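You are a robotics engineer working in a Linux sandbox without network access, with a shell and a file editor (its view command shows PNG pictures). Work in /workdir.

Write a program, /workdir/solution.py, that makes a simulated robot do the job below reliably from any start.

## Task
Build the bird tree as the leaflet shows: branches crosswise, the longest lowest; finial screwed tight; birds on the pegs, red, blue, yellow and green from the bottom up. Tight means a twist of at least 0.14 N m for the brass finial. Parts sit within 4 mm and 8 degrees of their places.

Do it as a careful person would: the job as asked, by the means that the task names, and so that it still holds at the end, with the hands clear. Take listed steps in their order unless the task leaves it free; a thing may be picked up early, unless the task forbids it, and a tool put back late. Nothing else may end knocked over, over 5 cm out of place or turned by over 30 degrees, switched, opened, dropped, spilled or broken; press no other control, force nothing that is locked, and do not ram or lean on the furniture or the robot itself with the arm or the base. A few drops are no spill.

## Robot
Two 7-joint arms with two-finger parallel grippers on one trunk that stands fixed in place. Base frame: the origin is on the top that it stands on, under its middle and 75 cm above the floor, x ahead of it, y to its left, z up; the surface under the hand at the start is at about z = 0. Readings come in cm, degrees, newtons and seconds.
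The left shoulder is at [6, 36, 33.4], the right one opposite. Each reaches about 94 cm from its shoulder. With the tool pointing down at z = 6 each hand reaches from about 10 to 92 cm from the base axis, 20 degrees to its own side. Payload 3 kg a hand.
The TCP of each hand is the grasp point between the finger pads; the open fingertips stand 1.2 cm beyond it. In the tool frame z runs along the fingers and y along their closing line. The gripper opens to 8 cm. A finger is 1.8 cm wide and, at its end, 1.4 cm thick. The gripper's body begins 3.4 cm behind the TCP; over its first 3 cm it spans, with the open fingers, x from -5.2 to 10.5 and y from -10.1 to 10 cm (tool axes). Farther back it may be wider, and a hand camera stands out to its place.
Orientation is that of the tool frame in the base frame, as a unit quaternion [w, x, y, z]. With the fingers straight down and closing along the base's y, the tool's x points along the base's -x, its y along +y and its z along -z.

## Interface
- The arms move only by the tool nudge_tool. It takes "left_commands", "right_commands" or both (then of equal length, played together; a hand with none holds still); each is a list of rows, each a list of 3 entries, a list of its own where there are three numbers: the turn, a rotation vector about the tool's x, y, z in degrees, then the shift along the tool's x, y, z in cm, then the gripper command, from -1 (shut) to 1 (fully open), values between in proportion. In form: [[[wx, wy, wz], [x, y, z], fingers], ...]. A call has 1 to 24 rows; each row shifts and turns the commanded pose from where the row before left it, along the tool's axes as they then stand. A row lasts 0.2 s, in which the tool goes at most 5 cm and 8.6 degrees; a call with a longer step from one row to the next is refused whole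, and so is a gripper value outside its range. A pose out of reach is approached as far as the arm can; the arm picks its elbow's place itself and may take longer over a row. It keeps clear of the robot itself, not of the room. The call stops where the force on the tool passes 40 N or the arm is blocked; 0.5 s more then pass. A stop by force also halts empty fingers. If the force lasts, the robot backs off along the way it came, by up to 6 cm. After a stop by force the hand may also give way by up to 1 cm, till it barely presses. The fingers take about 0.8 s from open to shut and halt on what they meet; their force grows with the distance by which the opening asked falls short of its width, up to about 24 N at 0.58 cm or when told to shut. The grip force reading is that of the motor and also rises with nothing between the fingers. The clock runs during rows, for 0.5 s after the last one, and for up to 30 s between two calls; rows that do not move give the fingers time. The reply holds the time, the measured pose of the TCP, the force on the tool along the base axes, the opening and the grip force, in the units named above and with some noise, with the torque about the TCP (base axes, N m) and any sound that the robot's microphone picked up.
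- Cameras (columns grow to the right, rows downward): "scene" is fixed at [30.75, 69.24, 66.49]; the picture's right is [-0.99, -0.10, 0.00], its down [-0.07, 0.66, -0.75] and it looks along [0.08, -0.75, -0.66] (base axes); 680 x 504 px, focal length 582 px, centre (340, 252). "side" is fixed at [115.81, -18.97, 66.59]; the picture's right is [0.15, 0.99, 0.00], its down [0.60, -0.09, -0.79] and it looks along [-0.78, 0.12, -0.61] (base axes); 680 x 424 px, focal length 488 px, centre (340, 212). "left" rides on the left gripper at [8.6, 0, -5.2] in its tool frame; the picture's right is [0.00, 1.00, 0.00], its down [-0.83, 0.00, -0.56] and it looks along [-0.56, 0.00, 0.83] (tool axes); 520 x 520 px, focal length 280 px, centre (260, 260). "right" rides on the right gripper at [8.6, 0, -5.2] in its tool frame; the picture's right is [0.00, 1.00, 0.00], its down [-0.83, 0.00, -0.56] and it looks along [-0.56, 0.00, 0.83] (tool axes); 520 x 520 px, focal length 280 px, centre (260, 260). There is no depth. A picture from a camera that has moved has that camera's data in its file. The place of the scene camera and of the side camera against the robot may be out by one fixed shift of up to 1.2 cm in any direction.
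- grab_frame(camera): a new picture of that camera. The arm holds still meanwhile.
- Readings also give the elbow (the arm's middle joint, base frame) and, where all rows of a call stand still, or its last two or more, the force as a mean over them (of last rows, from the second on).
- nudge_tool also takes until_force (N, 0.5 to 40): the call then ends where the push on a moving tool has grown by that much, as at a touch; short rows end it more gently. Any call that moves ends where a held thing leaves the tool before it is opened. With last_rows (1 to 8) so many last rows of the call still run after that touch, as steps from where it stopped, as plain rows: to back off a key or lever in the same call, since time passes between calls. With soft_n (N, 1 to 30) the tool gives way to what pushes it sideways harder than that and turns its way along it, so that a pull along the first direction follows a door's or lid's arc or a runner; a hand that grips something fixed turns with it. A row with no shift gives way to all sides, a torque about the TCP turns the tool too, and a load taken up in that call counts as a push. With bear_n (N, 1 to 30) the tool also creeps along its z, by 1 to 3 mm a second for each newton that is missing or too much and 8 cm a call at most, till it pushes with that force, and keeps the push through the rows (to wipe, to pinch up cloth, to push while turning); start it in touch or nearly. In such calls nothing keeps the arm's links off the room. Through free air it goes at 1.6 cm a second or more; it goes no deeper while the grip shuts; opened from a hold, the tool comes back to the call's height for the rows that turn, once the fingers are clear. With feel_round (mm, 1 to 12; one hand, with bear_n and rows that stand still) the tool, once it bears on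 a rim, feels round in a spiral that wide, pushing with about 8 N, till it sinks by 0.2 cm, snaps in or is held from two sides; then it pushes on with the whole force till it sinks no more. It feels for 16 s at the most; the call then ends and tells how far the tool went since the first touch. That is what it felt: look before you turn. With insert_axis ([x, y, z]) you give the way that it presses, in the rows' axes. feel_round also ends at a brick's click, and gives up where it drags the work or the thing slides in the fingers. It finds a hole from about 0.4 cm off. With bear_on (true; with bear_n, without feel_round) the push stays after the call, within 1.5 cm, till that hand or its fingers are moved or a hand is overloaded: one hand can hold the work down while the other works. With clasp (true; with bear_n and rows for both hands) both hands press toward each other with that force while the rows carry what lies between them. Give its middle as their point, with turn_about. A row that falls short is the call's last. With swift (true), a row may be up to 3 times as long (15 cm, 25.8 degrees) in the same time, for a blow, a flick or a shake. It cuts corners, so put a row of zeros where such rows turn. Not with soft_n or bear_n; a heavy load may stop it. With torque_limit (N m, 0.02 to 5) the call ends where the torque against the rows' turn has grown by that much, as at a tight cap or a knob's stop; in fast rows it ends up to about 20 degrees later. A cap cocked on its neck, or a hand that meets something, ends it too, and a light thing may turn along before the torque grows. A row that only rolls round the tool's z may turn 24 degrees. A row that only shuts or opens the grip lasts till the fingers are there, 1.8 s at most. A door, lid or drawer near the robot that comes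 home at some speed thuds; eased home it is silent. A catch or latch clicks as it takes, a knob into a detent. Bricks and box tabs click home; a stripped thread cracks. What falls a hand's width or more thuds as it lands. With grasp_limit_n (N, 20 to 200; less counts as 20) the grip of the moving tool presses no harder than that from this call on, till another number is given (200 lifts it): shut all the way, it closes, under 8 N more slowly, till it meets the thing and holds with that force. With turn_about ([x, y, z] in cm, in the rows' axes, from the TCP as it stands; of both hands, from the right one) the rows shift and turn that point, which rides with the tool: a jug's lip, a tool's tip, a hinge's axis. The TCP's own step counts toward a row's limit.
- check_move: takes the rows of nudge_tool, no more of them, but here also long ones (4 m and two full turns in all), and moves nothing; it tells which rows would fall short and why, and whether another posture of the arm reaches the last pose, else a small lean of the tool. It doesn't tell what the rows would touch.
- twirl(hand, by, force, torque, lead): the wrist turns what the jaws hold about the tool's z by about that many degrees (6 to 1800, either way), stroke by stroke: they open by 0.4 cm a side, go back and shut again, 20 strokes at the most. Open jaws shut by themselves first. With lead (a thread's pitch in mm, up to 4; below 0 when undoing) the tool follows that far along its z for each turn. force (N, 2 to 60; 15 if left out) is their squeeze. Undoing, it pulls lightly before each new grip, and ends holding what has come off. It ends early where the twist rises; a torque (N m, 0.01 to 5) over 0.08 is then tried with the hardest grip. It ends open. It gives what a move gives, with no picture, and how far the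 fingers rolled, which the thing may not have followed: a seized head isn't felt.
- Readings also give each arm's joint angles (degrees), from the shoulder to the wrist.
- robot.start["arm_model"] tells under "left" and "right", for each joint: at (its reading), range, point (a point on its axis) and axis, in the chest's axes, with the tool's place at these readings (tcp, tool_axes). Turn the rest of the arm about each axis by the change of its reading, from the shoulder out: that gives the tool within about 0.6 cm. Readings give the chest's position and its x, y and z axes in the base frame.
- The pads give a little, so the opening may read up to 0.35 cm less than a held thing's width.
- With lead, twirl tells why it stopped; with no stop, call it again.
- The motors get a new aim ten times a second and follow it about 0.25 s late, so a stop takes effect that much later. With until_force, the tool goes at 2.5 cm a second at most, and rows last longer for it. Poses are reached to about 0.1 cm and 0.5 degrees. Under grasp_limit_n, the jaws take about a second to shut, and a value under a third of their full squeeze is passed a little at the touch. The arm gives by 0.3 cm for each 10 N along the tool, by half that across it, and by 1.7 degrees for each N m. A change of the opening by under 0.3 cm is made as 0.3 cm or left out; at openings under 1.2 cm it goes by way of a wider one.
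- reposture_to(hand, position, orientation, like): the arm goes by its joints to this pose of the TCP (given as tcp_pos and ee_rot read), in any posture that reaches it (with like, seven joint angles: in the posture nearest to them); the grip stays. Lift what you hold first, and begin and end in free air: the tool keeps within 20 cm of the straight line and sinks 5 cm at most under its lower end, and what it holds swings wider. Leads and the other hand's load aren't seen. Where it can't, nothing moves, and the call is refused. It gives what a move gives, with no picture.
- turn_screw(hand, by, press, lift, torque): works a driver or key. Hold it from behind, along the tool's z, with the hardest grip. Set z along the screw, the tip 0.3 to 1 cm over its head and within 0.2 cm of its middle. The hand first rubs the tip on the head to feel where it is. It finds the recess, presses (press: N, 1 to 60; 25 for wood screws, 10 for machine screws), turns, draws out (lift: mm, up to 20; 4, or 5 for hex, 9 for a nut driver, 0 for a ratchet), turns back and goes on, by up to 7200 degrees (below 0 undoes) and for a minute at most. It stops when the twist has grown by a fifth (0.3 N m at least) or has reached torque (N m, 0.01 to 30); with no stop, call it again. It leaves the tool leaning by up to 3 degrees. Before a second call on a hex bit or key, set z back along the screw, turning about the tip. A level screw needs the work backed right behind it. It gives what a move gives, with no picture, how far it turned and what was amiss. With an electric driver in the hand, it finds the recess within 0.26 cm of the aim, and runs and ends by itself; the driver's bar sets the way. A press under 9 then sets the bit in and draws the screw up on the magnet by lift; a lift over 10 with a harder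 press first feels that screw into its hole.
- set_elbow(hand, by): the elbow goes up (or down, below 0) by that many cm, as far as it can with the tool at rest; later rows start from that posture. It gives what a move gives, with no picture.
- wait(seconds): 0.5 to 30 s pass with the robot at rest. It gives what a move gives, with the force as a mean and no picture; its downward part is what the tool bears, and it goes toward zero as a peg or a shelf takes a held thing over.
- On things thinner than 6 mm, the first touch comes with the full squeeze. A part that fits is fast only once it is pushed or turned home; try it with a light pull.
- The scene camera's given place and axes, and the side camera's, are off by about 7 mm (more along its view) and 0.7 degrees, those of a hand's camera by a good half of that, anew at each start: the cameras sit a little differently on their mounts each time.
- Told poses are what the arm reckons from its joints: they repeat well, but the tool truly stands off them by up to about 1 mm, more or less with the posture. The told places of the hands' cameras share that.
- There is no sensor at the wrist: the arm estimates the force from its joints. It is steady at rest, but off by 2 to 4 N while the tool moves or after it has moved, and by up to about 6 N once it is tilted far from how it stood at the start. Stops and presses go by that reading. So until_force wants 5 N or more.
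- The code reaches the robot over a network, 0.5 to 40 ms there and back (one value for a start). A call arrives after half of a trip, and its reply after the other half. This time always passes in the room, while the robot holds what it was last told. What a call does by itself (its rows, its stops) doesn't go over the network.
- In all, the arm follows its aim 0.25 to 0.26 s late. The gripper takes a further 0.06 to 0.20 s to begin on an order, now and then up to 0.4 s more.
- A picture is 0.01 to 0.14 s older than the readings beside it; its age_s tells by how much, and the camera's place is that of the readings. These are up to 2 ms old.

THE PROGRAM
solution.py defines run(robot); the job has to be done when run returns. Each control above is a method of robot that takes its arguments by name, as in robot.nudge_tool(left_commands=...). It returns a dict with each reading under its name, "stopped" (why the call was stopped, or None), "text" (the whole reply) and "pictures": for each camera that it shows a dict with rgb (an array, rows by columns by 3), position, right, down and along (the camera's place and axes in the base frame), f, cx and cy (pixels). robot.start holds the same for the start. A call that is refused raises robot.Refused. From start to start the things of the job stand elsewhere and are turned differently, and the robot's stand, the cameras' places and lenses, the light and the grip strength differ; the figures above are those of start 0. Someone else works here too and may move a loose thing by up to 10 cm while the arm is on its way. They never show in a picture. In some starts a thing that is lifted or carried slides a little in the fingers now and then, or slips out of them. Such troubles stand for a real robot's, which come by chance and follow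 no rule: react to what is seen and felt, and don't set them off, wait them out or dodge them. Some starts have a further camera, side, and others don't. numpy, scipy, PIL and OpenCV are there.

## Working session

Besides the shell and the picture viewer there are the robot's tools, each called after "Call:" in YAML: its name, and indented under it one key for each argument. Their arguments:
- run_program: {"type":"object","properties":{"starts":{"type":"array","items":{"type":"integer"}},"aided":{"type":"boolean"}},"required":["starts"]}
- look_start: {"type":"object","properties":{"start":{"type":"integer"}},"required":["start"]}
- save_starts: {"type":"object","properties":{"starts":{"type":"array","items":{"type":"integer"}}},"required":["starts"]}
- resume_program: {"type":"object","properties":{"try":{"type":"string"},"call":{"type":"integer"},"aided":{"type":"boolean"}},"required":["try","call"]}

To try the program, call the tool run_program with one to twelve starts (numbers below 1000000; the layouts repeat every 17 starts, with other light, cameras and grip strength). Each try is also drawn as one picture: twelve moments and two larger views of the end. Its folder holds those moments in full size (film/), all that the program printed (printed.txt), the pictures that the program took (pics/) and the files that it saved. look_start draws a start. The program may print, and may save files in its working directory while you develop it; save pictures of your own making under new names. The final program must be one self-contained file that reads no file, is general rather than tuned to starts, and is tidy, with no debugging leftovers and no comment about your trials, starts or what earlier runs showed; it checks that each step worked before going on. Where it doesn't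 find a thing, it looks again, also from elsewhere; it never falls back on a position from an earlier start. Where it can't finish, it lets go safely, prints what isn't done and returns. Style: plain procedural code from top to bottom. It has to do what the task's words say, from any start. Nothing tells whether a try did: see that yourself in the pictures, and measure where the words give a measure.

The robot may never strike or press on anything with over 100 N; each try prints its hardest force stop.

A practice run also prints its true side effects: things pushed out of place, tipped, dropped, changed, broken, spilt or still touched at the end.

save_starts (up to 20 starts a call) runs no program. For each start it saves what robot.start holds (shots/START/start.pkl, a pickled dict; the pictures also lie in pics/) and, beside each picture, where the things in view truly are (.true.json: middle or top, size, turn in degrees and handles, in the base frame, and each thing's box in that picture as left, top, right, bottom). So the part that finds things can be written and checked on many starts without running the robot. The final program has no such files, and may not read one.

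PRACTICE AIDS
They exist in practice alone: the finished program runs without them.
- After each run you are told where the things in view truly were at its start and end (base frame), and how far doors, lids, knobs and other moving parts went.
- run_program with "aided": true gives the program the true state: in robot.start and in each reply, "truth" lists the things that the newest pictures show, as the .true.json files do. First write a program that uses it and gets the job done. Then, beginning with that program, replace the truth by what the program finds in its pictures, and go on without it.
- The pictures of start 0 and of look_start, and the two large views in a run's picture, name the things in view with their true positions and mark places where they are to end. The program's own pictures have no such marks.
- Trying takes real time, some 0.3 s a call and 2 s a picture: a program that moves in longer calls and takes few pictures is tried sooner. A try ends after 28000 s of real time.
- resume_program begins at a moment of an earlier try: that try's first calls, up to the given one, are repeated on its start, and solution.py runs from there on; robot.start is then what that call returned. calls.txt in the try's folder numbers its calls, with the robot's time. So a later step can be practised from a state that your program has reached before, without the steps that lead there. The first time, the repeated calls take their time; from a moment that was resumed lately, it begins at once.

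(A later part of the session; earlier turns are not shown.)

```bash
cd /workdir && cat src/g_find.py
```

```text
# ---------------------------------------------------------------- finding the parts

GRID_STEP = 0.4


def ground_height(points):
    """The height of the table, the board or the base under some points."""
    x, y, _ = np.moveaxis(np.abs(apply(inv(job.site), points)), -1, 0)
    on_board = (x < BOARD_HALF[0]) & (y < BOARD_HALF[1])
    return np.where(np.maximum(x, y) < BASE_HALF, BASE_TOP, BOARD_TOP * on_board)


def locate_leaflet(views):
    """Finds the leaning leaflet by the lines that frame its pictures, and notes it as an obstacle."""
    across, up = np.linspace(-20, 20, 40), np.linspace(1.5, 28.5, 24)
    lines = [(0, y, z) for y in across for z in (0.8, 9.7, 18.5, 27.2)]
    lines += [(0, y, z) for y in (-20.2, -10.1, 0, 10.1, 20.2) for z in up if z < 27 and (z > 9.7 or y < -10 or y > 20)]
    lines = apply(turn("y", -30), np.array(lines))
    ink = []
    for view in views:
        grey = view.rgb.mean(2)
        paper = cv2.morphologyEx(grey, cv2.MORPH_CLOSE, np.ones((7, 7), np.uint8))
        ink.append(np.clip((paper - grey) / 15, 0, 1) * (paper > np.percentile(grey, 65)) * view.free)
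    best = np.array([-17.5, -7.0, 0.0])
    for blur, reach, steps in ((2.5, (5, 13, 7), (21, 41, 11)), (1.0, (0.6, 0.8, 1.2), (9, 9, 9))):
        trials = np.array(list(product(*(np.linspace(b - r, b + r, n) for b, r, n in zip(best, reach, steps)))))
        frames = np.array([job.site @ shift(x, y) @ turn("z", heading) for x, y, heading in trials])
        points = apply(frames, lines)
        match = sum(pick_pixels(cv2.GaussianBlur(marks.astype(np.float32), (0, 0), blur), project(view, points)).mean(1)
                    for view, marks in zip(views, ink))
        best, frame = trials[match.argmax()], frames[match.argmax()]
    job.leaflet = [block((-3, -21.4, -1), (0.3, 21.4, 30.5), frame @ turn("y", -30))]


def top_view(views, kind, height):
    """A grid over the table, at a height above the ground, and how much of a kind's colour the views see there."""
    grid = floor_grid(np.arange(-40, 22, GRID_STEP), np.arange(-60, 59, GRID_STEP), 0)
    grid = apply(job.site, grid)
    grid[..., 2] = ground_height(grid) + height
    seen, coloured = np.zeros((2, *grid.shape[:2]))
    for view in views:
        hidden = np.zeros(view.free.shape, np.uint8)
        for part in job.parts:
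            if part.pose is not None and part.hand is None:
                for piece in part.shape.pieces[:3]:
                    paint_hull(hidden, project(view, apply(part.pose, piece)))
        free = view.free & (hidden == 0)
        pixels = project(view, grid)
        weight = pick_pixels(free, pixels) * (25 / norm(grid - eye_of(view)[:3, 3], axis=2)) ** 3
        seen += weight
        coloured += weight * pick_pixels(kind_mask(view, kind), pixels)
    return grid, (coloured / (seen + 0.15)).astype(np.float32)


def likely_places(grid, colour, outline, count):
    """The places and headings where a patch of colour best matches a part's outline, a bar with round ends."""
    half, radius = outline
    ticks = GRID_STEP * np.arange(-int((half + radius + 2) / GRID_STEP), int((half + radius + 2) / GRID_STEP) + 1)
    headings = np.arange(0, 180, 4) if half else [0]
    matches = []
    for heading in headings:
        along, across, _ = np.moveaxis(np.abs(apply(turn("z", -heading), floor_grid(ticks, ticks, 0))), -1, 0)
        beyond = np.hypot(np.maximum(along - half, 0), across) - radius
        inside, around = beyond < 0, (beyond > 0.5) & (beyond < 1.6)
        zones = [inside, inside & (along >= half - 1), around, around & (along >= half) & (across < radius)]
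        weights = sum(sign * zone / zone.sum() for sign, zone in zip((0.5, 0.5, -0.5, -0.5), zones))
        matches.append(cv2.filter2D(colour, -1, weights.astype(np.float32)))
    match, best = np.max(matches, 0), np.argmax(matches, 0)
    places = []
    while len(places) < count and match.max() > 0.17:
        peak = np.unravel_index(match.argmax(), match.shape)
        places.append((grid[peak], headings[best[peak]] + heading_of(job.site[:, 0])))
        match[norm((grid - grid[peak])[..., :2], axis=2) < 2.2 + half / 4] = 0
    return places


def attitudes(kind, heading):
    """The ways in which a part of a kind may stand, and those in which it may lie or lean."""
    if kind == "stem":
        return [turn("z", heading) @ turn("y", 90)], [turn("z", heading + 180) @ turn("y", 90)]
    if kind == "branch":
        return [turn("z", heading)], [turn("z", heading) @ turn("x", roll) for roll in (-25, 25, -55, 55, -90, 90, 180)]
    rolls = range(0, 360, 30) if kind in BIRD_COLOURS else [0]
    leans = {"spacer": (25, 60, 90), "finial": (30, 90, 120)}.get(kind, (30, 97))
    return [turn("z", roll) for roll in rolls], \
           [turn("z", toward) @ turn("y", lean) @ turn("z", roll) for lean in leans for toward in range(0, 360, 24) for roll in rolls]


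def colour_cover(pieces, poses, views, kind):
    """For each pose, the share of some pieces' outer points that the views see in a kind's colour."""
    points = np.vstack([piece.mean(0) + 0.8 * (piece[::len(piece) // 12 + 1] - piece.mean(0)) for piece in pieces])
    seen, coloured = np.zeros((2, len(poses)))
    for view in views:
        pixels = project(view, apply(poses, points))
        free = pick_pixels(view.free, pixels)
        seen += free.sum(1)
        coloured += (free & pick_pixels(kind_mask(view, kind), pixels)).sum(1)
    return coloured / (seen + 1)


def silhouette_match(shape, pose, views, kind):
    """How well the shape's silhouette and the patch of its colour there overlap, from 0 to 1."""
    shared, either = 0.0, 1.0
    for view in views:
        pieces = [project(view, apply(pose, piece)) for piece in shape.pieces]
        band = int(0.6 * view.focal / norm(centre_of(shape, pose) - eye_of(view)[:3, 3])) + 1
        left, top = np.maximum(np.vstack(pieces).min(0).astype(int) - band, 0)
        right, bottom = np.maximum(np.vstack(pieces).max(0).astype(int) + band, 0)
        free, coloured = (image[top:bottom, left:right] for image in (view.free, kind_mask(view, kind)))
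        if free.size:
            inside = np.zeros(free.shape, np.uint8)
            for piece in pieces:
                paint_hull(inside, piece - (left, top))
            near = cv2.dilate(inside, np.ones((2 * band + 1, 2 * band + 1), np.uint8)) > 0
            shared += (free & coloured & (inside > 0)).sum()
            either += (free & near & (coloured | (inside > 0))).sum()
    return shared / either


def settled(part, pose, views):
    """A loose part's pose, fitted from a guess on, and its match. A round part gets its y axis level."""
    shape, covers = part.shape, covers_for(part, pose)
    upright = lean_of(pose) < 0.1 and not shape.outline[0]
    spread = (0.25, 0.25, 0.3, 2.5, 2.5, 2) if shape.outline[0] else (0.2, 0.2, 0.1, 0, 0, 9) if upright else (0.2, 0.2, 0.2, 9, 9, 9)
    pose, quality = fit_pose(shape, pose, views, spread, part.kind, covers)
    if part.kind == "spacer" and lean_of(pose) > 90:
        pose = pose @ shift(z=SPACER_HEIGHT) @ turn("x", 180)
    if part.kind in ROUND_KINDS:
        pose = shift(*pose[:3, 3]) @ turn("z", 0 if upright else heading_of(pose[:, 2])) @ turn("y", lean_of(pose))
    quality = np.sqrt(quality * silhouette_match(shape, pose, views, part.kind))
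    if part.kind == "stem":
        quality *= 0.85 + 0.25 * colour_cover(shape.pieces[1:], pose[None], views, "finial")[0]
    elif not upright and lean_of(pose) > (100 if part.kind == "branch" else 0):
        quality *= 0.95
    corners = apply(pose, shape.corners)
    sunk = (ground_height(corners) - corners[:, 2]).max()
    return moved(pose, (0, 0, sunk if abs(sunk) < 0.3 else 0)), quality


def best_views(place, views):
    """The nearest views that show a place clearly."""
    around = place + 1.5 * np.array(list(product((-1, 1), (-1, 1), [0])))
    views = [view for view in views if pick_pixels(view.free, project(view, around)).mean() > 0.7]
    views.sort(key=lambda view: norm(eye_of(view)[:3, 3] - place))
    reach = [norm(eye_of(view)[:3, 3] - place) for view in views]
    return [view for k, view in enumerate(views[:3]) if k < 2 or reach[k] < 1.5 * reach[0]]


def grounded(part, centres, turns):
    """The poses in which a part, turned in some ways, rests on the ground with its middle over some points."""
    shape = part.shape
    poses = np.array([shift(*centre) @ np.array(turns) @ shift(*-shape.middle) for centre in centres])
    corners = apply(poses, shape.corners[::len(shape.corners) // 100 + 1])
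    poses[..., 2, 3] += (ground_height(corners) - corners[..., 2]).max(-1) + 0.7 * (part.kind == "stem")
    return poses


def fit_at(part, place, heading, views, tries=2):
    """The best fit of a part at a place and its match, tried from the attitudes that suit its colour, then its edges."""
    shape, views = part.shape, best_views(place, views)
    if len(views) < 2:
        return None, 0.0
    steps = np.array(list(product((0, -0.35, 0.35), (0, -0.35, 0.35), [0])))
    fits = []
    for group in attitudes(part.kind, heading):
        poses = grounded(part, place + steps, group)
        cover = colour_cover(shape.pieces[:3], poses.reshape(-1, 4, 4), views, part.kind).reshape(len(steps), -1)
        poses = poses[cover.argmax(0), np.arange(len(group))][np.argsort(-cover.max(0))[:20]]
        poses = sorted(poses, key=lambda pose: -silhouette_match(shape, pose, views, part.kind))
        fits += [settled(part, pose, views) for pose in poses[:tries]]
    pose = max(fits, key=lambda fit: fit[1])[0]
    standing, lying = attitudes(part.kind, heading_of(pose[:, 2 if part.kind == "stem" else 0]))
    if part.kind in BIRD_COLOURS:
        poses = [*grounded(part, [centre_of(shape, pose)], standing)[0], *(pose @ turn("z", roll) for roll in range(15, 360, 15))]
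    else:
        poses = grounded(part, [centre_of(shape, pose)], standing + lying)[0]
    covers = covers_for(part, pose)
    poses = sorted(poses, key=lambda pose: -edge_match(shape, pose, views, part.kind, covers))
    return max(fits + [settled(part, pose, views) for pose in poses[:tries]], key=lambda fit: fit[1])


def find_parts(parts, views, least=0.5):
    """Gives a pose to each of some parts that the views show; the best matches take their places first."""
    while True:
        lost, fits = [part for part in parts if part.pose is None], []
        for kind, shape in {(part.kind, id(part.shape)): (part.kind, part.shape) for part in lost}.values():
            alike = [part for part in lost if part.kind == kind and part.shape is shape]
            grid, colour = top_view(views, kind, {"branch": 0.7, "stem": 1.2}.get(kind, 1.4))
            for place, heading in likely_places(grid, colour, shape.outline, len(alike) + 2 + 3 * (len(lost) < 4)):
                if not is_taken(place):
                    fits.append((*fit_at(alike[0], place, heading, views), alike))
        job.debug_fits = getattr(job, "debug_fits", []) + fits
        for pose, quality, alike in sorted(fits, key=lambda fit: -fit[1]):
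            free = [part for part in alike if part.pose is None]
            if free and quality > least and not is_taken(centre_of(free[0].shape, pose)):
                free[0].pose, free[0].quality = pose, quality
        if all(part.pose is None for part in lost):
            return


def is_taken(place):
    taken = [box for part in job.parts if part.pose is not None and part.hand is None for box in part_boxes(part, part.pose)]
    return gaps(place[None], taken)[0] < 0.3
```

```bash
cd /workdir && for d in runs/012_start14 runs/012_start2 runs/011_start0 runs/010_start1 runs/010_start13 runs/009_start1; do echo $d; ls -la --time-style=full-iso $d | cut -c30-100; head -c 600 $d/printed.txt; done; ls -la --time-style=full-iso dev/survey*.pkl | head -3; grep real runs/013_start1/log.txt | head -5
```

```text
runs/012_start14

 4096 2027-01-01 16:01:55.550080246 +0000 .
 4096 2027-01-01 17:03:37.422215546 +0000 ..
 1284 1970-01-01 00:00:00.000000000 +0000 calls.txt
26935 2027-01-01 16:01:50.218080051 +0000 data2.pkl
 4096 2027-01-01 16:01:55.538080245 +0000 film
22927 1970-01-01 00:00:00.000000000 +0000 film.png
 4096 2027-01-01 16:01:46.038524828 +0000 pics
   35 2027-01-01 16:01:50.222080051 +0000 printed.txt
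71663 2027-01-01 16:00:39.270878718 +0000 solution.py
real 70.20517063140869 sim 72.1 26
runs/012_start2

 4096 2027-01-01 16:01:56.110080266 +0000 .
 4096 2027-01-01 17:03:37.422215546 +0000 ..
 1307 1970-01-01 00:00:00.000000000 +0000 calls.txt
26935 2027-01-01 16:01:51.010080080 +0000 data2.pkl
 4096 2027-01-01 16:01:56.098080266 +0000 film
28012 1970-01-01 00:00:00.000000000 +0000 film.png
 4096 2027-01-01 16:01:47.002181831 +0000 pics
   34 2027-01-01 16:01:51.014080080 +0000 printed.txt
71663 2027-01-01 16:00:41.176768414 +0000 solution.py
real 68.9647147655487 sim 71.1 26
runs/011_start0

 4096 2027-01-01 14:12:48.889840971 +0000 .
 4096 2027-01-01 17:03:37.422215546 +0000 ..
 1324 1970-01-01 00:00:00.000000000 +0000 calls.txt
30558 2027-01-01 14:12:42.929840753 +0000 data.pkl
 4096 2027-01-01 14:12:48.877840970 +0000 film
36778 1970-01-01 00:00:00.000000000 +0000 film.png
 4096 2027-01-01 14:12:42.879822531 +0000 pics
   32 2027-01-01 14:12:42.929840753 +0000 printed.txt
24182 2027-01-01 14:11:26.412183999 +0000 solution.py
real 75.41037034988403 sim 78.3
runs/010_start1

 4096 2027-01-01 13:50:22.765791771 +0000 .
 4096 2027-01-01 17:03:37.422215546 +0000 ..
 1324 1970-01-01 00:00:00.000000000 +0000 calls.txt
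30552 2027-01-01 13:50:16.217791531 +0000 data.pkl
 4096 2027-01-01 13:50:22.749791770 +0000 film
06988 1970-01-01 00:00:00.000000000 +0000 film.png
 4096 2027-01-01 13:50:16.109203615 +0000 pics
 3363 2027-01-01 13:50:16.217791531 +0000 printed.txt
24114 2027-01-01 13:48:53.447651772 +0000 solution.py
reposture_to left dq 0.4 dp [-0.01  0.04 -0.05] sim 2.7 real 2.4 None [-10. -43.  -0. 141.  -0.  82. -10.]
reposture_to right dq 0.3 dp [-0.05 -0.04  0.03] sim 1.5 real 1.4 None [-10. -43.  -0. 141.  -0.  82. -10.]
reposture_to left dq 0.4 dp [-0.05 -0.05 -0.01] sim 3.1 real 2.4 None [ 35.  27.  11. 107.  14.  34. -57.]
reposture_to left dq 0.3 dp [ 0.02 -0.05 -0.04] sim 1.9 real 1.7 None [ 57.  49.   1.  66. -19.  76. -56.]
reposture_to left dq 2.3 dp [-0.04 -0.02  0.07] sim 2.0 real 1.6 None [  50.   27.    5.  108.  -31.   38. -102.]
reposture_to left dq 2.4 dp [-0.01  0.02  0.04] sim 1.8 rruns/010_start13

 4096 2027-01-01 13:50:26.881791921 +0000 .
 4096 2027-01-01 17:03:37.422215546 +0000 ..
 1324 1970-01-01 00:00:00.000000000 +0000 calls.txt
30558 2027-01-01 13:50:20.797791699 +0000 data.pkl
 4096 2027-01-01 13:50:26.869791921 +0000 film
34528 1970-01-01 00:00:00.000000000 +0000 film.png
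 4096 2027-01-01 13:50:20.740723349 +0000 pics
 3368 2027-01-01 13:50:20.797791699 +0000 printed.txt
24114 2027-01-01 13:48:52.367397016 +0000 solution.py
reposture_to left dq 0.5 dp [-0.01  0.02 -0.04] sim 2.7 real 2.3 None [-10. -43.  -0. 141.  -0.  82. -10.]
reposture_to right dq 0.6 dp [-0.08 -0.02  0.05] sim 1.8 real 1.5 None [-10. -43.  -0. 141.  -0.  82. -10.]
reposture_to left dq 2.0 dp [-0.05 -0.02 -0.01] sim 2.5 real 2.2 None [ 50.  10.   8. 131. -32.  43. -68.]
reposture_to left dq 0.5 dp [ 0.    0.   -0.03] sim 1.7 real 1.4 None [ 49.  25.   5. 104. -15.  68. -28.]
reposture_to left dq 1.0 dp [-0.01 -0.01  0.05] sim 2.0 real 1.7 None [ 39.   1.   8. 148.  16.  14. -29.]
reposture_to left dq 1.0 dp [-0.    0.02 -0.01] sim 2.2 real 2.0runs/009_start1

 4096 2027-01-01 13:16:49.733718196 +0000 .
 4096 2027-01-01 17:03:37.422215546 +0000 ..
 3858 1970-01-01 00:00:00.000000000 +0000 calls.txt
 4096 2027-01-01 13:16:49.721718196 +0000 film
80452 1970-01-01 00:00:00.000000000 +0000 film.png
51321 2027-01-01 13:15:59.933716376 +0000 log.pkl
 4096 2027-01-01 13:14:18.621801321 +0000 pics
 6411 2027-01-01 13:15:59.928372273 +0000 printed.txt
 4695 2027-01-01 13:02:19.498455094 +0000 solution.py
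STOP stopped in row 2 (right hand): the force on the tool passed its limit at 45
r go [ 52.82 -19.51  17.5 ] err [0.5  0.19 2.9 ] 1.68 F [1.0, 0.4, 2.4] w 1.8 t 128.7
right grip 0 w 4.0 0.1 None [0.8, -0.5, 0.4]
['stops so far: 2, the hardest at 45 N']
r go [ 52.5 -30.   24. ] err [0.01 0.   0.02] 0.15 F [1.4, -0.7, 0.8] w 4.0 t 131.1
r go [ 50 -45  25] err [0.03 0.02 0.04] 0.0 F [-0.6, 0.2, 1.2] w 4.0 t 132.6
left grip 0.1 w 4.36 0.0 None [0.7, -0.8, 0.0]
l go [ 64.78 -14.07  27.  ] err [ 0.01 -0.01 -0.03] 0.2 F [2.1, -1.0, -0.4] w 4.36 t 136.0
l go [ 64.78 -14.07   2.6 ] err [0.11 0.01 0.22]-rw-r--r-- 1 agent agent 3392 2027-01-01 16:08:34.191350351 +0000 dev/survey0.pkl
-rw-r--r-- 1 agent agent 3392 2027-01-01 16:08:58.704736630 +0000 dev/survey1.pkl
-rw-r--r-- 1 agent agent 3392 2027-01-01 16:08:59.420027637 +0000 dev/survey10.pkl
[59 72s] === stem [-10.79 -37.03   2.38] lean 90 real 85
[105 175s] === spacer 1 [ 0.12 36.3   1.2 ] lean 0 real 201
[133 221s] === 23 cm branch [ -5.49 -29.99   1.21] lean 1 real 256
[181 288s] === spacer 2 [ 5.86 18.56  1.2 ] lean 0 real 337
[224 354s] === 20 cm branch [ -0.22 -24.49   1.2 ] lean 1 real 405
```

```bash
cd /workdir && grep -n -A22 "=== finial" runs/014_start1/log.txt | cut -c1-330; grep -A14 "=== first red" runs/014_start1/log.txt | cut -c1-220; grep -A14 "=== second red" runs/014_start1/log.txt | cut -c1-220
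```

```text
66:[356 543s] === finial [12.12  2.98  1.2 ] lean 0 real 696
67-[356 543s]   grasp right w2.4 g0.4 c5.4 (12.3 2.9 2.9 h150 t-30 r0) standing_costs [3s]
68-[362 552s]   refit finial q0.83/0.83 moved [-0.06 -0.04  0.  ] rot 0 
69-[362 552s]   grasp right w2.4 g0.4 c5.2 (12.2 2.8 2.9 h150 t-30 r0) standing_costs [0s]
70-[364 557s]   feel (12.2 2.8 2.9 h150 t-30 r0) short 0.00 off [0.06 0.02 0.01] F [-1.6, -0.3, -0.5] w4.21
71-[367 560s]   in hand q0.73 w2.45 d[ 0.01  0.01 -0.  ] r[-0.16 -0.09  0.04] 
72-[367 560s]   mount
73-[367 560s]   seat None
74-[367 560s]   put_down
75-[372 568s]   feel (0.0 18.2 3.0 h-90 t-30 r-0) short 0.00 off [-0.02  0.04 -0.02] F [-0.1, -1.8, 0.6] w2.45
76-[374 571s]   put_down done None 
77-[374 571s]   grasp right w2.4 g0.3 c2.4 (0.0 18.0 2.7 h-135 t0 r0)  [1s]
78-[379 576s]   refit finial q0.86/0.86 moved [0.02 0.09 0.  ] rot 120 
79-[379 576s]   grasp right w2.4 g0.4 c2.2 (0.0 18.1 3.0 h-135 t-0 r0)  [0s]
80-[381 580s]   feel (0.0 18.1 3.0 h-135 t-0 r0) short 0.00 off [-0.02  0.01 -0.02] F [1.4, -1.1, 0.0] w4.25
81-[384 583s]   in hand q0.79 w2.45 d[0.03 0.01 0.02] r[ 0.19 -0.15  0.16] 
82-[384 583s]   mount
83-[384 583s]   seat (0.0 0.0 22.7 h-120 t-0 r0) drop 0.0
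84-[389 587s]   in hand q0.76 w2.45 d[ 0.01 -0.01 -0.  ] r[-0.26 -0.27  0.42] 
85-[389 587s]   mate q0.62 d[ 0.04 -0.06 -0.03] r[ 0.36  0.31 -0.52] err[ 0.01 -0.02 -0.13] l0.7/0 h-1/-90.0
86-[389 587s]   seat (0.1 -0.0 22.6 h-120 t-1 r1) drop 0.0
87-[392 590s]    ! nudge_tool stopped in row 7 (right hand): the force on the tool changed by as much as was asked; the commanded pose now l 
88-[392 593s]   feel (0.1 -0.0 23.0 h-120 t-1 r1) short 0.27 off [0.01 0.06 0.27] F [1.7, -1.2, 1.2] w2.45
[403 769s] === first red bird [-3.17 27.41  1.2 ] lean 0 real 1590
[403 769s]   grasp right w2.8 g0.3 c2.8 (-2.9 27.5 2.9 h-151 t-22 r0)  [3s]
[408 776s]   refit first red bird q0.81/0.81 moved [ 0.03 -0.07  0.  ] rot 0 err[ 0.09  0.05 -0.04] l0.0/0 h67/157.0
[408 776s]   grasp right w2.8 g0.3 c2.6 (-2.9 27.5 2.9 h-151 t-22 r0)  [0s]
[410 781s]   feel (-2.9 27.5 2.9 h-151 t-22 r0) short 0.00 off [-0.03  0.03 -0.04] F [-0.6, -1.8, -0.8] w4.61
[413 783s]   in hand q0.78 w2.56 d[-0.    0.02  0.  ] r[-0.2  -0.35 -0.88] err[0.08 0.08 0.04] l0.5/0 h68/157.0
[413 783s]   mount
[413 783s]   seat (0.4 -10.5 9.8 h142 t-24 r-1) drop 0.0
[418 790s]   in hand q0.70 w2.56 d[-0.01  0.01  0.  ] r[-0.24  0.19 -0.39] err[ 0.09  0.   -0.01] l1.3/2 h0/89.0
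[418 790s]   mate q0.73 d[ 0.14  0.04 -0.02] r[ 0.07 -0.31 -1.77] err[ 0.11  0.07 -0.12] l1.1/0 h-90/-90.0
[418 790s]   seat (0.2 -10.4 9.8 h142 t-23 r-2) drop 0.0
[421 796s]   feel (0.2 -10.4 9.9 h142 t-23 r-2) short 0.00 off [-0.06 -0.04 -0.01] F [-0.3, -2.8, 0.0] w2.56
[427 802s]   mate q0.68 d[ 0.03 -0.13  0.31] r[-2.89  1.31 -0.33] err[ 0.18 -0.08  0.09] l4.1/1 h-91/-91.0
[427 802s]   seated True q0.69 d[-0.17  0.09 -0.13] r[-0.88 -4.06 -0.9 ] err[ 0.11 -0.01 -0.01] l0.2/1 h-1/90.0
[427 802s] === second red bird [-9.66 16.2   1.2 ] lean 0 real 1646
[427 802s] === second red bird [-9.66 16.2   1.2 ] lean 0 real 1646
[427 802s]   grasp right w2.8 g0.3 c3.8 (-9.6 15.9 2.9 h110 t-22 r0)  [1s]
[433 810s]   refit second red bird q0.78/0.78 moved [ 0.06 -0.09  0.  ] rot 0 err[ 0.1  -0.06 -0.04] l0.0/0 h-108/-18.0
[433 810s]   grasp right w2.8 g0.3 c3.6 (-9.5 15.9 2.9 h109 t-22 r0)  [0s]
[435 814s]   feel (-9.5 15.9 2.9 h109 t-22 r0) short 0.00 off [ 0.04 -0.05  0.  ] F [0.1, -2.6, 0.2] w4.54
[438 816s]   in hand q0.68 w2.56 d[-0.01  0.01 -0.01] r[-0.04  0.06  1.62] err[ 0.09 -0.06  0.  ] l0.5/0 h-110/-18.0
[438 816s]   mount
[438 816s]   seat (0.6 10.5 10.3 h-141 t-25 r4) drop 0.0
[443 822s]   in hand q0.74 w2.56 d[-0.   -0.01  0.  ] r[0.19 0.2  0.48] err[ 0.08 -0.04  0.05] l3.8/4 h-0/91.0
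[443 822s]   mate q0.66 d[-0.02 -0.   -0.32] r[4.61 1.52 0.27] err[ 0.09 -0.1  -0.22] l2.7/1 h-90/-91.0
[443 822s]   seat (0.3 10.4 10.3 h-141 t-20 r3) drop 0.0
[446 828s]   feel (0.3 10.4 10.3 h-141 t-20 r3) short 0.00 off [-0.01  0.01  0.02] F [-2.4, -1.9, -0.1] w2.56
[452 835s]   mate q0.77 d[-0.05  0.02  0.04] r[-2.53 -2.21 -0.02] err[ 0.09 -0.04 -0.08] l1.9/0 h-90/-91.0
[452 835s]   seated True q0.72 d[-0.09 -0.04  0.  ] r[ 0.46 -1.5   0.93] err[ 0.04 -0.01  0.03] l1.0/0 h1/90.0
[452 835s] === first blue bird [ 6.32 34.21  1.2 ] lean 0 real 1696
```

```bash
cd /workdir && grep -rh -A3 "twirl" runs/00[5-9]*/printed.txt | cut -c1-400 | head -30; cat dev/fake.py | head -70
```

```text
import pickle,sys,importlib.util,subprocess,numpy as np
class Refused(Exception): pass
class Fake:
    Refused=Refused
    def __init__(s,i): s.start=pickle.load(open(f'/workdir/shots/{i}/start.pkl','rb'))
def load(*names):
    import glob,types
    fs=sorted(glob.glob('/workdir/src/*.py')) if not names else [glob.glob(f'/workdir/src/{n}*.py')[0] for n in names]
    m=types.ModuleType('sol')
    for f in fs: exec(compile(open(f).read(),f,'exec'),m.__dict__)
    return m
import glob,types
def data(i,m):
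    "loads survey data of start i into module m's job; returns dict of view lists"
    f=sorted(glob.glob(f'/workdir/runs/*_start{i}/data.pkl'))[-1]
    D=pickle.load(open(f,'rb'));r=Fake(i%17);m.wake_up(r);m.job.site=D.pop('site')
    for k in D: D[k]=[types.SimpleNamespace(**{**v,'rgb':v['rgb'].astype(np.float32),'kinds':{}}) for v in D[k]]
    for vs in D.values():
        for v in vs:
            if v.camera in m.HANDS:
                t=v.told@np.linalg.inv(m.CAMERA_MOUNT);t[:3,3]=v.tool[:3,3];v.tool=t;v.told=t@m.CAMERA_MOUNT;v.opening=8.0
    return D
import cv2
from PIL import Image
def logviews(m,run):
    out=[]
    for tag,cam,r in pickle.load(open(f'/workdir/runs/{run}/log.pkl','rb')):
        p=r['pictures'][cam];R=np.stack([p['right'],p['down'],p['along']],1)@m.CAMERA_MOUNT[:3,:3].T
        m.job.now[cam+'_tcp_pos']=p['position']-R@m.CAMERA_MOUNT[:3,3]-{'left':np.array([.08,-.055,0]),'right':np.array([-.07,-.06,.03])}.get(cam,0)
        v=m.as_view(cam,r['pictures'][cam]);v.tag=tag;out.append(v)
    return out
def overlay(m,shape,seen,v,size=300,half=None,covers=(),centre=None):
    c=m.apply(seen,(shape.corners.mean(0) if centre is None else np.array(centre))[None])[0]
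    if half is None: half=np.linalg.norm(shape.corners-shape.corners.mean(0),axis=1).max()*1.25
    x=m.project(v,c[None],np.eye(4))[0];w=half/max(c[2],1)*v.focal;k=size/2/w
    A=np.array([[k,0,size/2-k*x[0]],[0,k,size/2-k*x[1]]])
    im=cv2.warpAffine(v.rgb,A,(size,size),flags=cv2.INTER_CUBIC);im=(255*(np.clip(im,0,255)/255)**.75).astype(np.uint8)
    p,n,wt,o=m.visible_edges(shape,v,seen,covers)
    for q,oo in zip(m.project(v,p,np.linalg.inv(seen))@A[:,:2].T+A[:,2],o):
        cv2.circle(im,tuple(int(a) for a in np.rint(q*8)),5,(0,255,255) if oo else (255,0,255),-1,cv2.LINE_AA,3)
    return im
def show(ims,cols,f='/workdir/dev/o.png'):
    ims=list(ims)
    while len(ims)%cols: ims.append(ims[0]*0)
    Image.fromarray(np.vstack([np.hstack(ims[i:i+cols]) for i in range(0,len(ims),cols)])).save(f)
import json
def truth(i):
    T={}
    for f in glob.glob(f'/workdir/shots/{i%17}/pics/*.true.json'):
        for t in json.load(open(f))['things']: T[(t['name'],tuple(t['centre']))]=t
    return list(T.values())
STARTS=[1,13,0,4,7,10,11,12]
def surveyed(i,m):
    "sets m.job up as after get_bearings; returns the views"
    fs=sorted(glob.glob(f'/workdir/runs/*_start{i}/data2.pkl'))
    if fs:
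        D=pickle.load(open(fs[-1],'rb'));m.wake_up(Fake(i%17))
        for k in ('site','lens','cast','leaflet'): setattr(m.job,k,D[k])
        return [types.SimpleNamespace(**{**v,'rgb':v['rgb'].astype(np.float32),'kinds':{}}) for v in D['views']]
    D=data(i,m)
    for h in m.HANDS: m.calibrate(h,D['base_'+h]);m.calibrate(h,[v for v in D['base_'+h]+D['table']+D['over'] if v.camera==h]);m.balance_colours(h,D['base_'+h])
    m.locate_leaflet(D['table']+D['over'][1:3])
    return D['table']+D['base_left']+D['base_right']
def restore(m,run,n):
    "job as at a checkpoint"
    state,now,start=pickle.load(open(glob.glob(f'/workdir/runs/{run}*/ck/{n}.pkl')[0],'rb'))
    vars(m.job).clear();vars(m.job).update(state);m.job.now=now;m.job.robot=types.SimpleNamespace(start=start,Refused=Refused);m.job.worked_out={}
    return next(p for p in m.job.parts if not p.built)
def refit_case(m,run,name,kit=[]):
    "job as at a kept fit; gives the part, the views and the record"
```

```bash
cd /workdir && df -h . /tmp | cat; du -sh runs/014_start1/* ; ls runs/014_start1/pics | head -5; sed -n 70,90p dev/fake.py; cat dev/ed.py dev/ov.py; free -m
```

```text
Filesystem      Size  Used Avail Use% Mounted on
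/dev/vda        252G  3.3G   78G   5% /
/dev/vda        252G  3.3G   78G   5% /
16K	runs/014_start1/calls.txt
25M	runs/014_start1/ck
3.3M	runs/014_start1/film
1.5M	runs/014_start1/film.png
278M	runs/014_start1/fits
24K	runs/014_start1/log.txt
2.6M	runs/014_start1/ov
32M	runs/014_start1/pics
4.0K	runs/014_start1/printed.txt
96K	runs/014_start1/solution.py
283_right.json
283_right.png
288_right.json
288_right.png
290_right.json
    "job as at a kept fit; gives the part, the views and the record"
    D=pickle.load(open(glob.glob(f'/workdir/runs/{run}*/fits/{name}*.pkl')[0],'rb'));J=m.job
    for k in ('site','lens','cast','leaflet','now'): setattr(J,k,D[k])
    if not kit: kit+=m.kit()
    J.parts=[types.SimpleNamespace(shape=k.shape,**p) for k,p in zip(kit,D['parts'])]
    J.base=types.SimpleNamespace(kind=None,shape=m.base_shape(),pose=D['base'],seat=J.site)
    V=[types.SimpleNamespace(**{**v,'rgb':v['rgb'].astype(np.float32),'kinds':{}}) for v in D['views']]
    return J.parts[D['index']],V,D
def ed(name,*pairs):
    import glob
    p=glob.glob(f'/workdir/src/{name}*.py')[0] if len(name)==1 else name;s=open(p).read()
    for a,b in zip(pairs[::2],pairs[1::2]):
        assert s.count(a)==1,(s.count(a),a)
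        s=s.replace(a,b)
    open(p,'w').write(s)
import sys,glob,numpy as np,cv2
# ov.py run from to [pattern]
run,a,b=sys.argv[1],int(sys.argv[2]),int(sys.argv[3]);pat=sys.argv[4] if len(sys.argv)>4 else ''
T=[]
for f in sorted(glob.glob(f'/workdir/runs/{run}*/ov/*{pat}*.jpg')):
    n=f.split('/')[-1][:-4]
    if a<=int(n[:4])<=b:
        im=cv2.imread(f)
        for k in range(im.shape[1]//260):
            t=im[:,260*k:260*k+260].copy();cv2.putText(t,n,(3,14),0,.45,(0,255,0),1);T.append(t)
T=T[:30];c=6
while len(T)%c: T.append(T[0]*0)
cv2.imwrite('/workdir/dev/o.png',np.vstack([np.hstack(T[i:i+c]) for i in range(0,len(T),c)]))
               total        used        free      shared  buff/cache   available
Mem:            3984         277        3799          13          62        3706
Swap:              0           0           0
```

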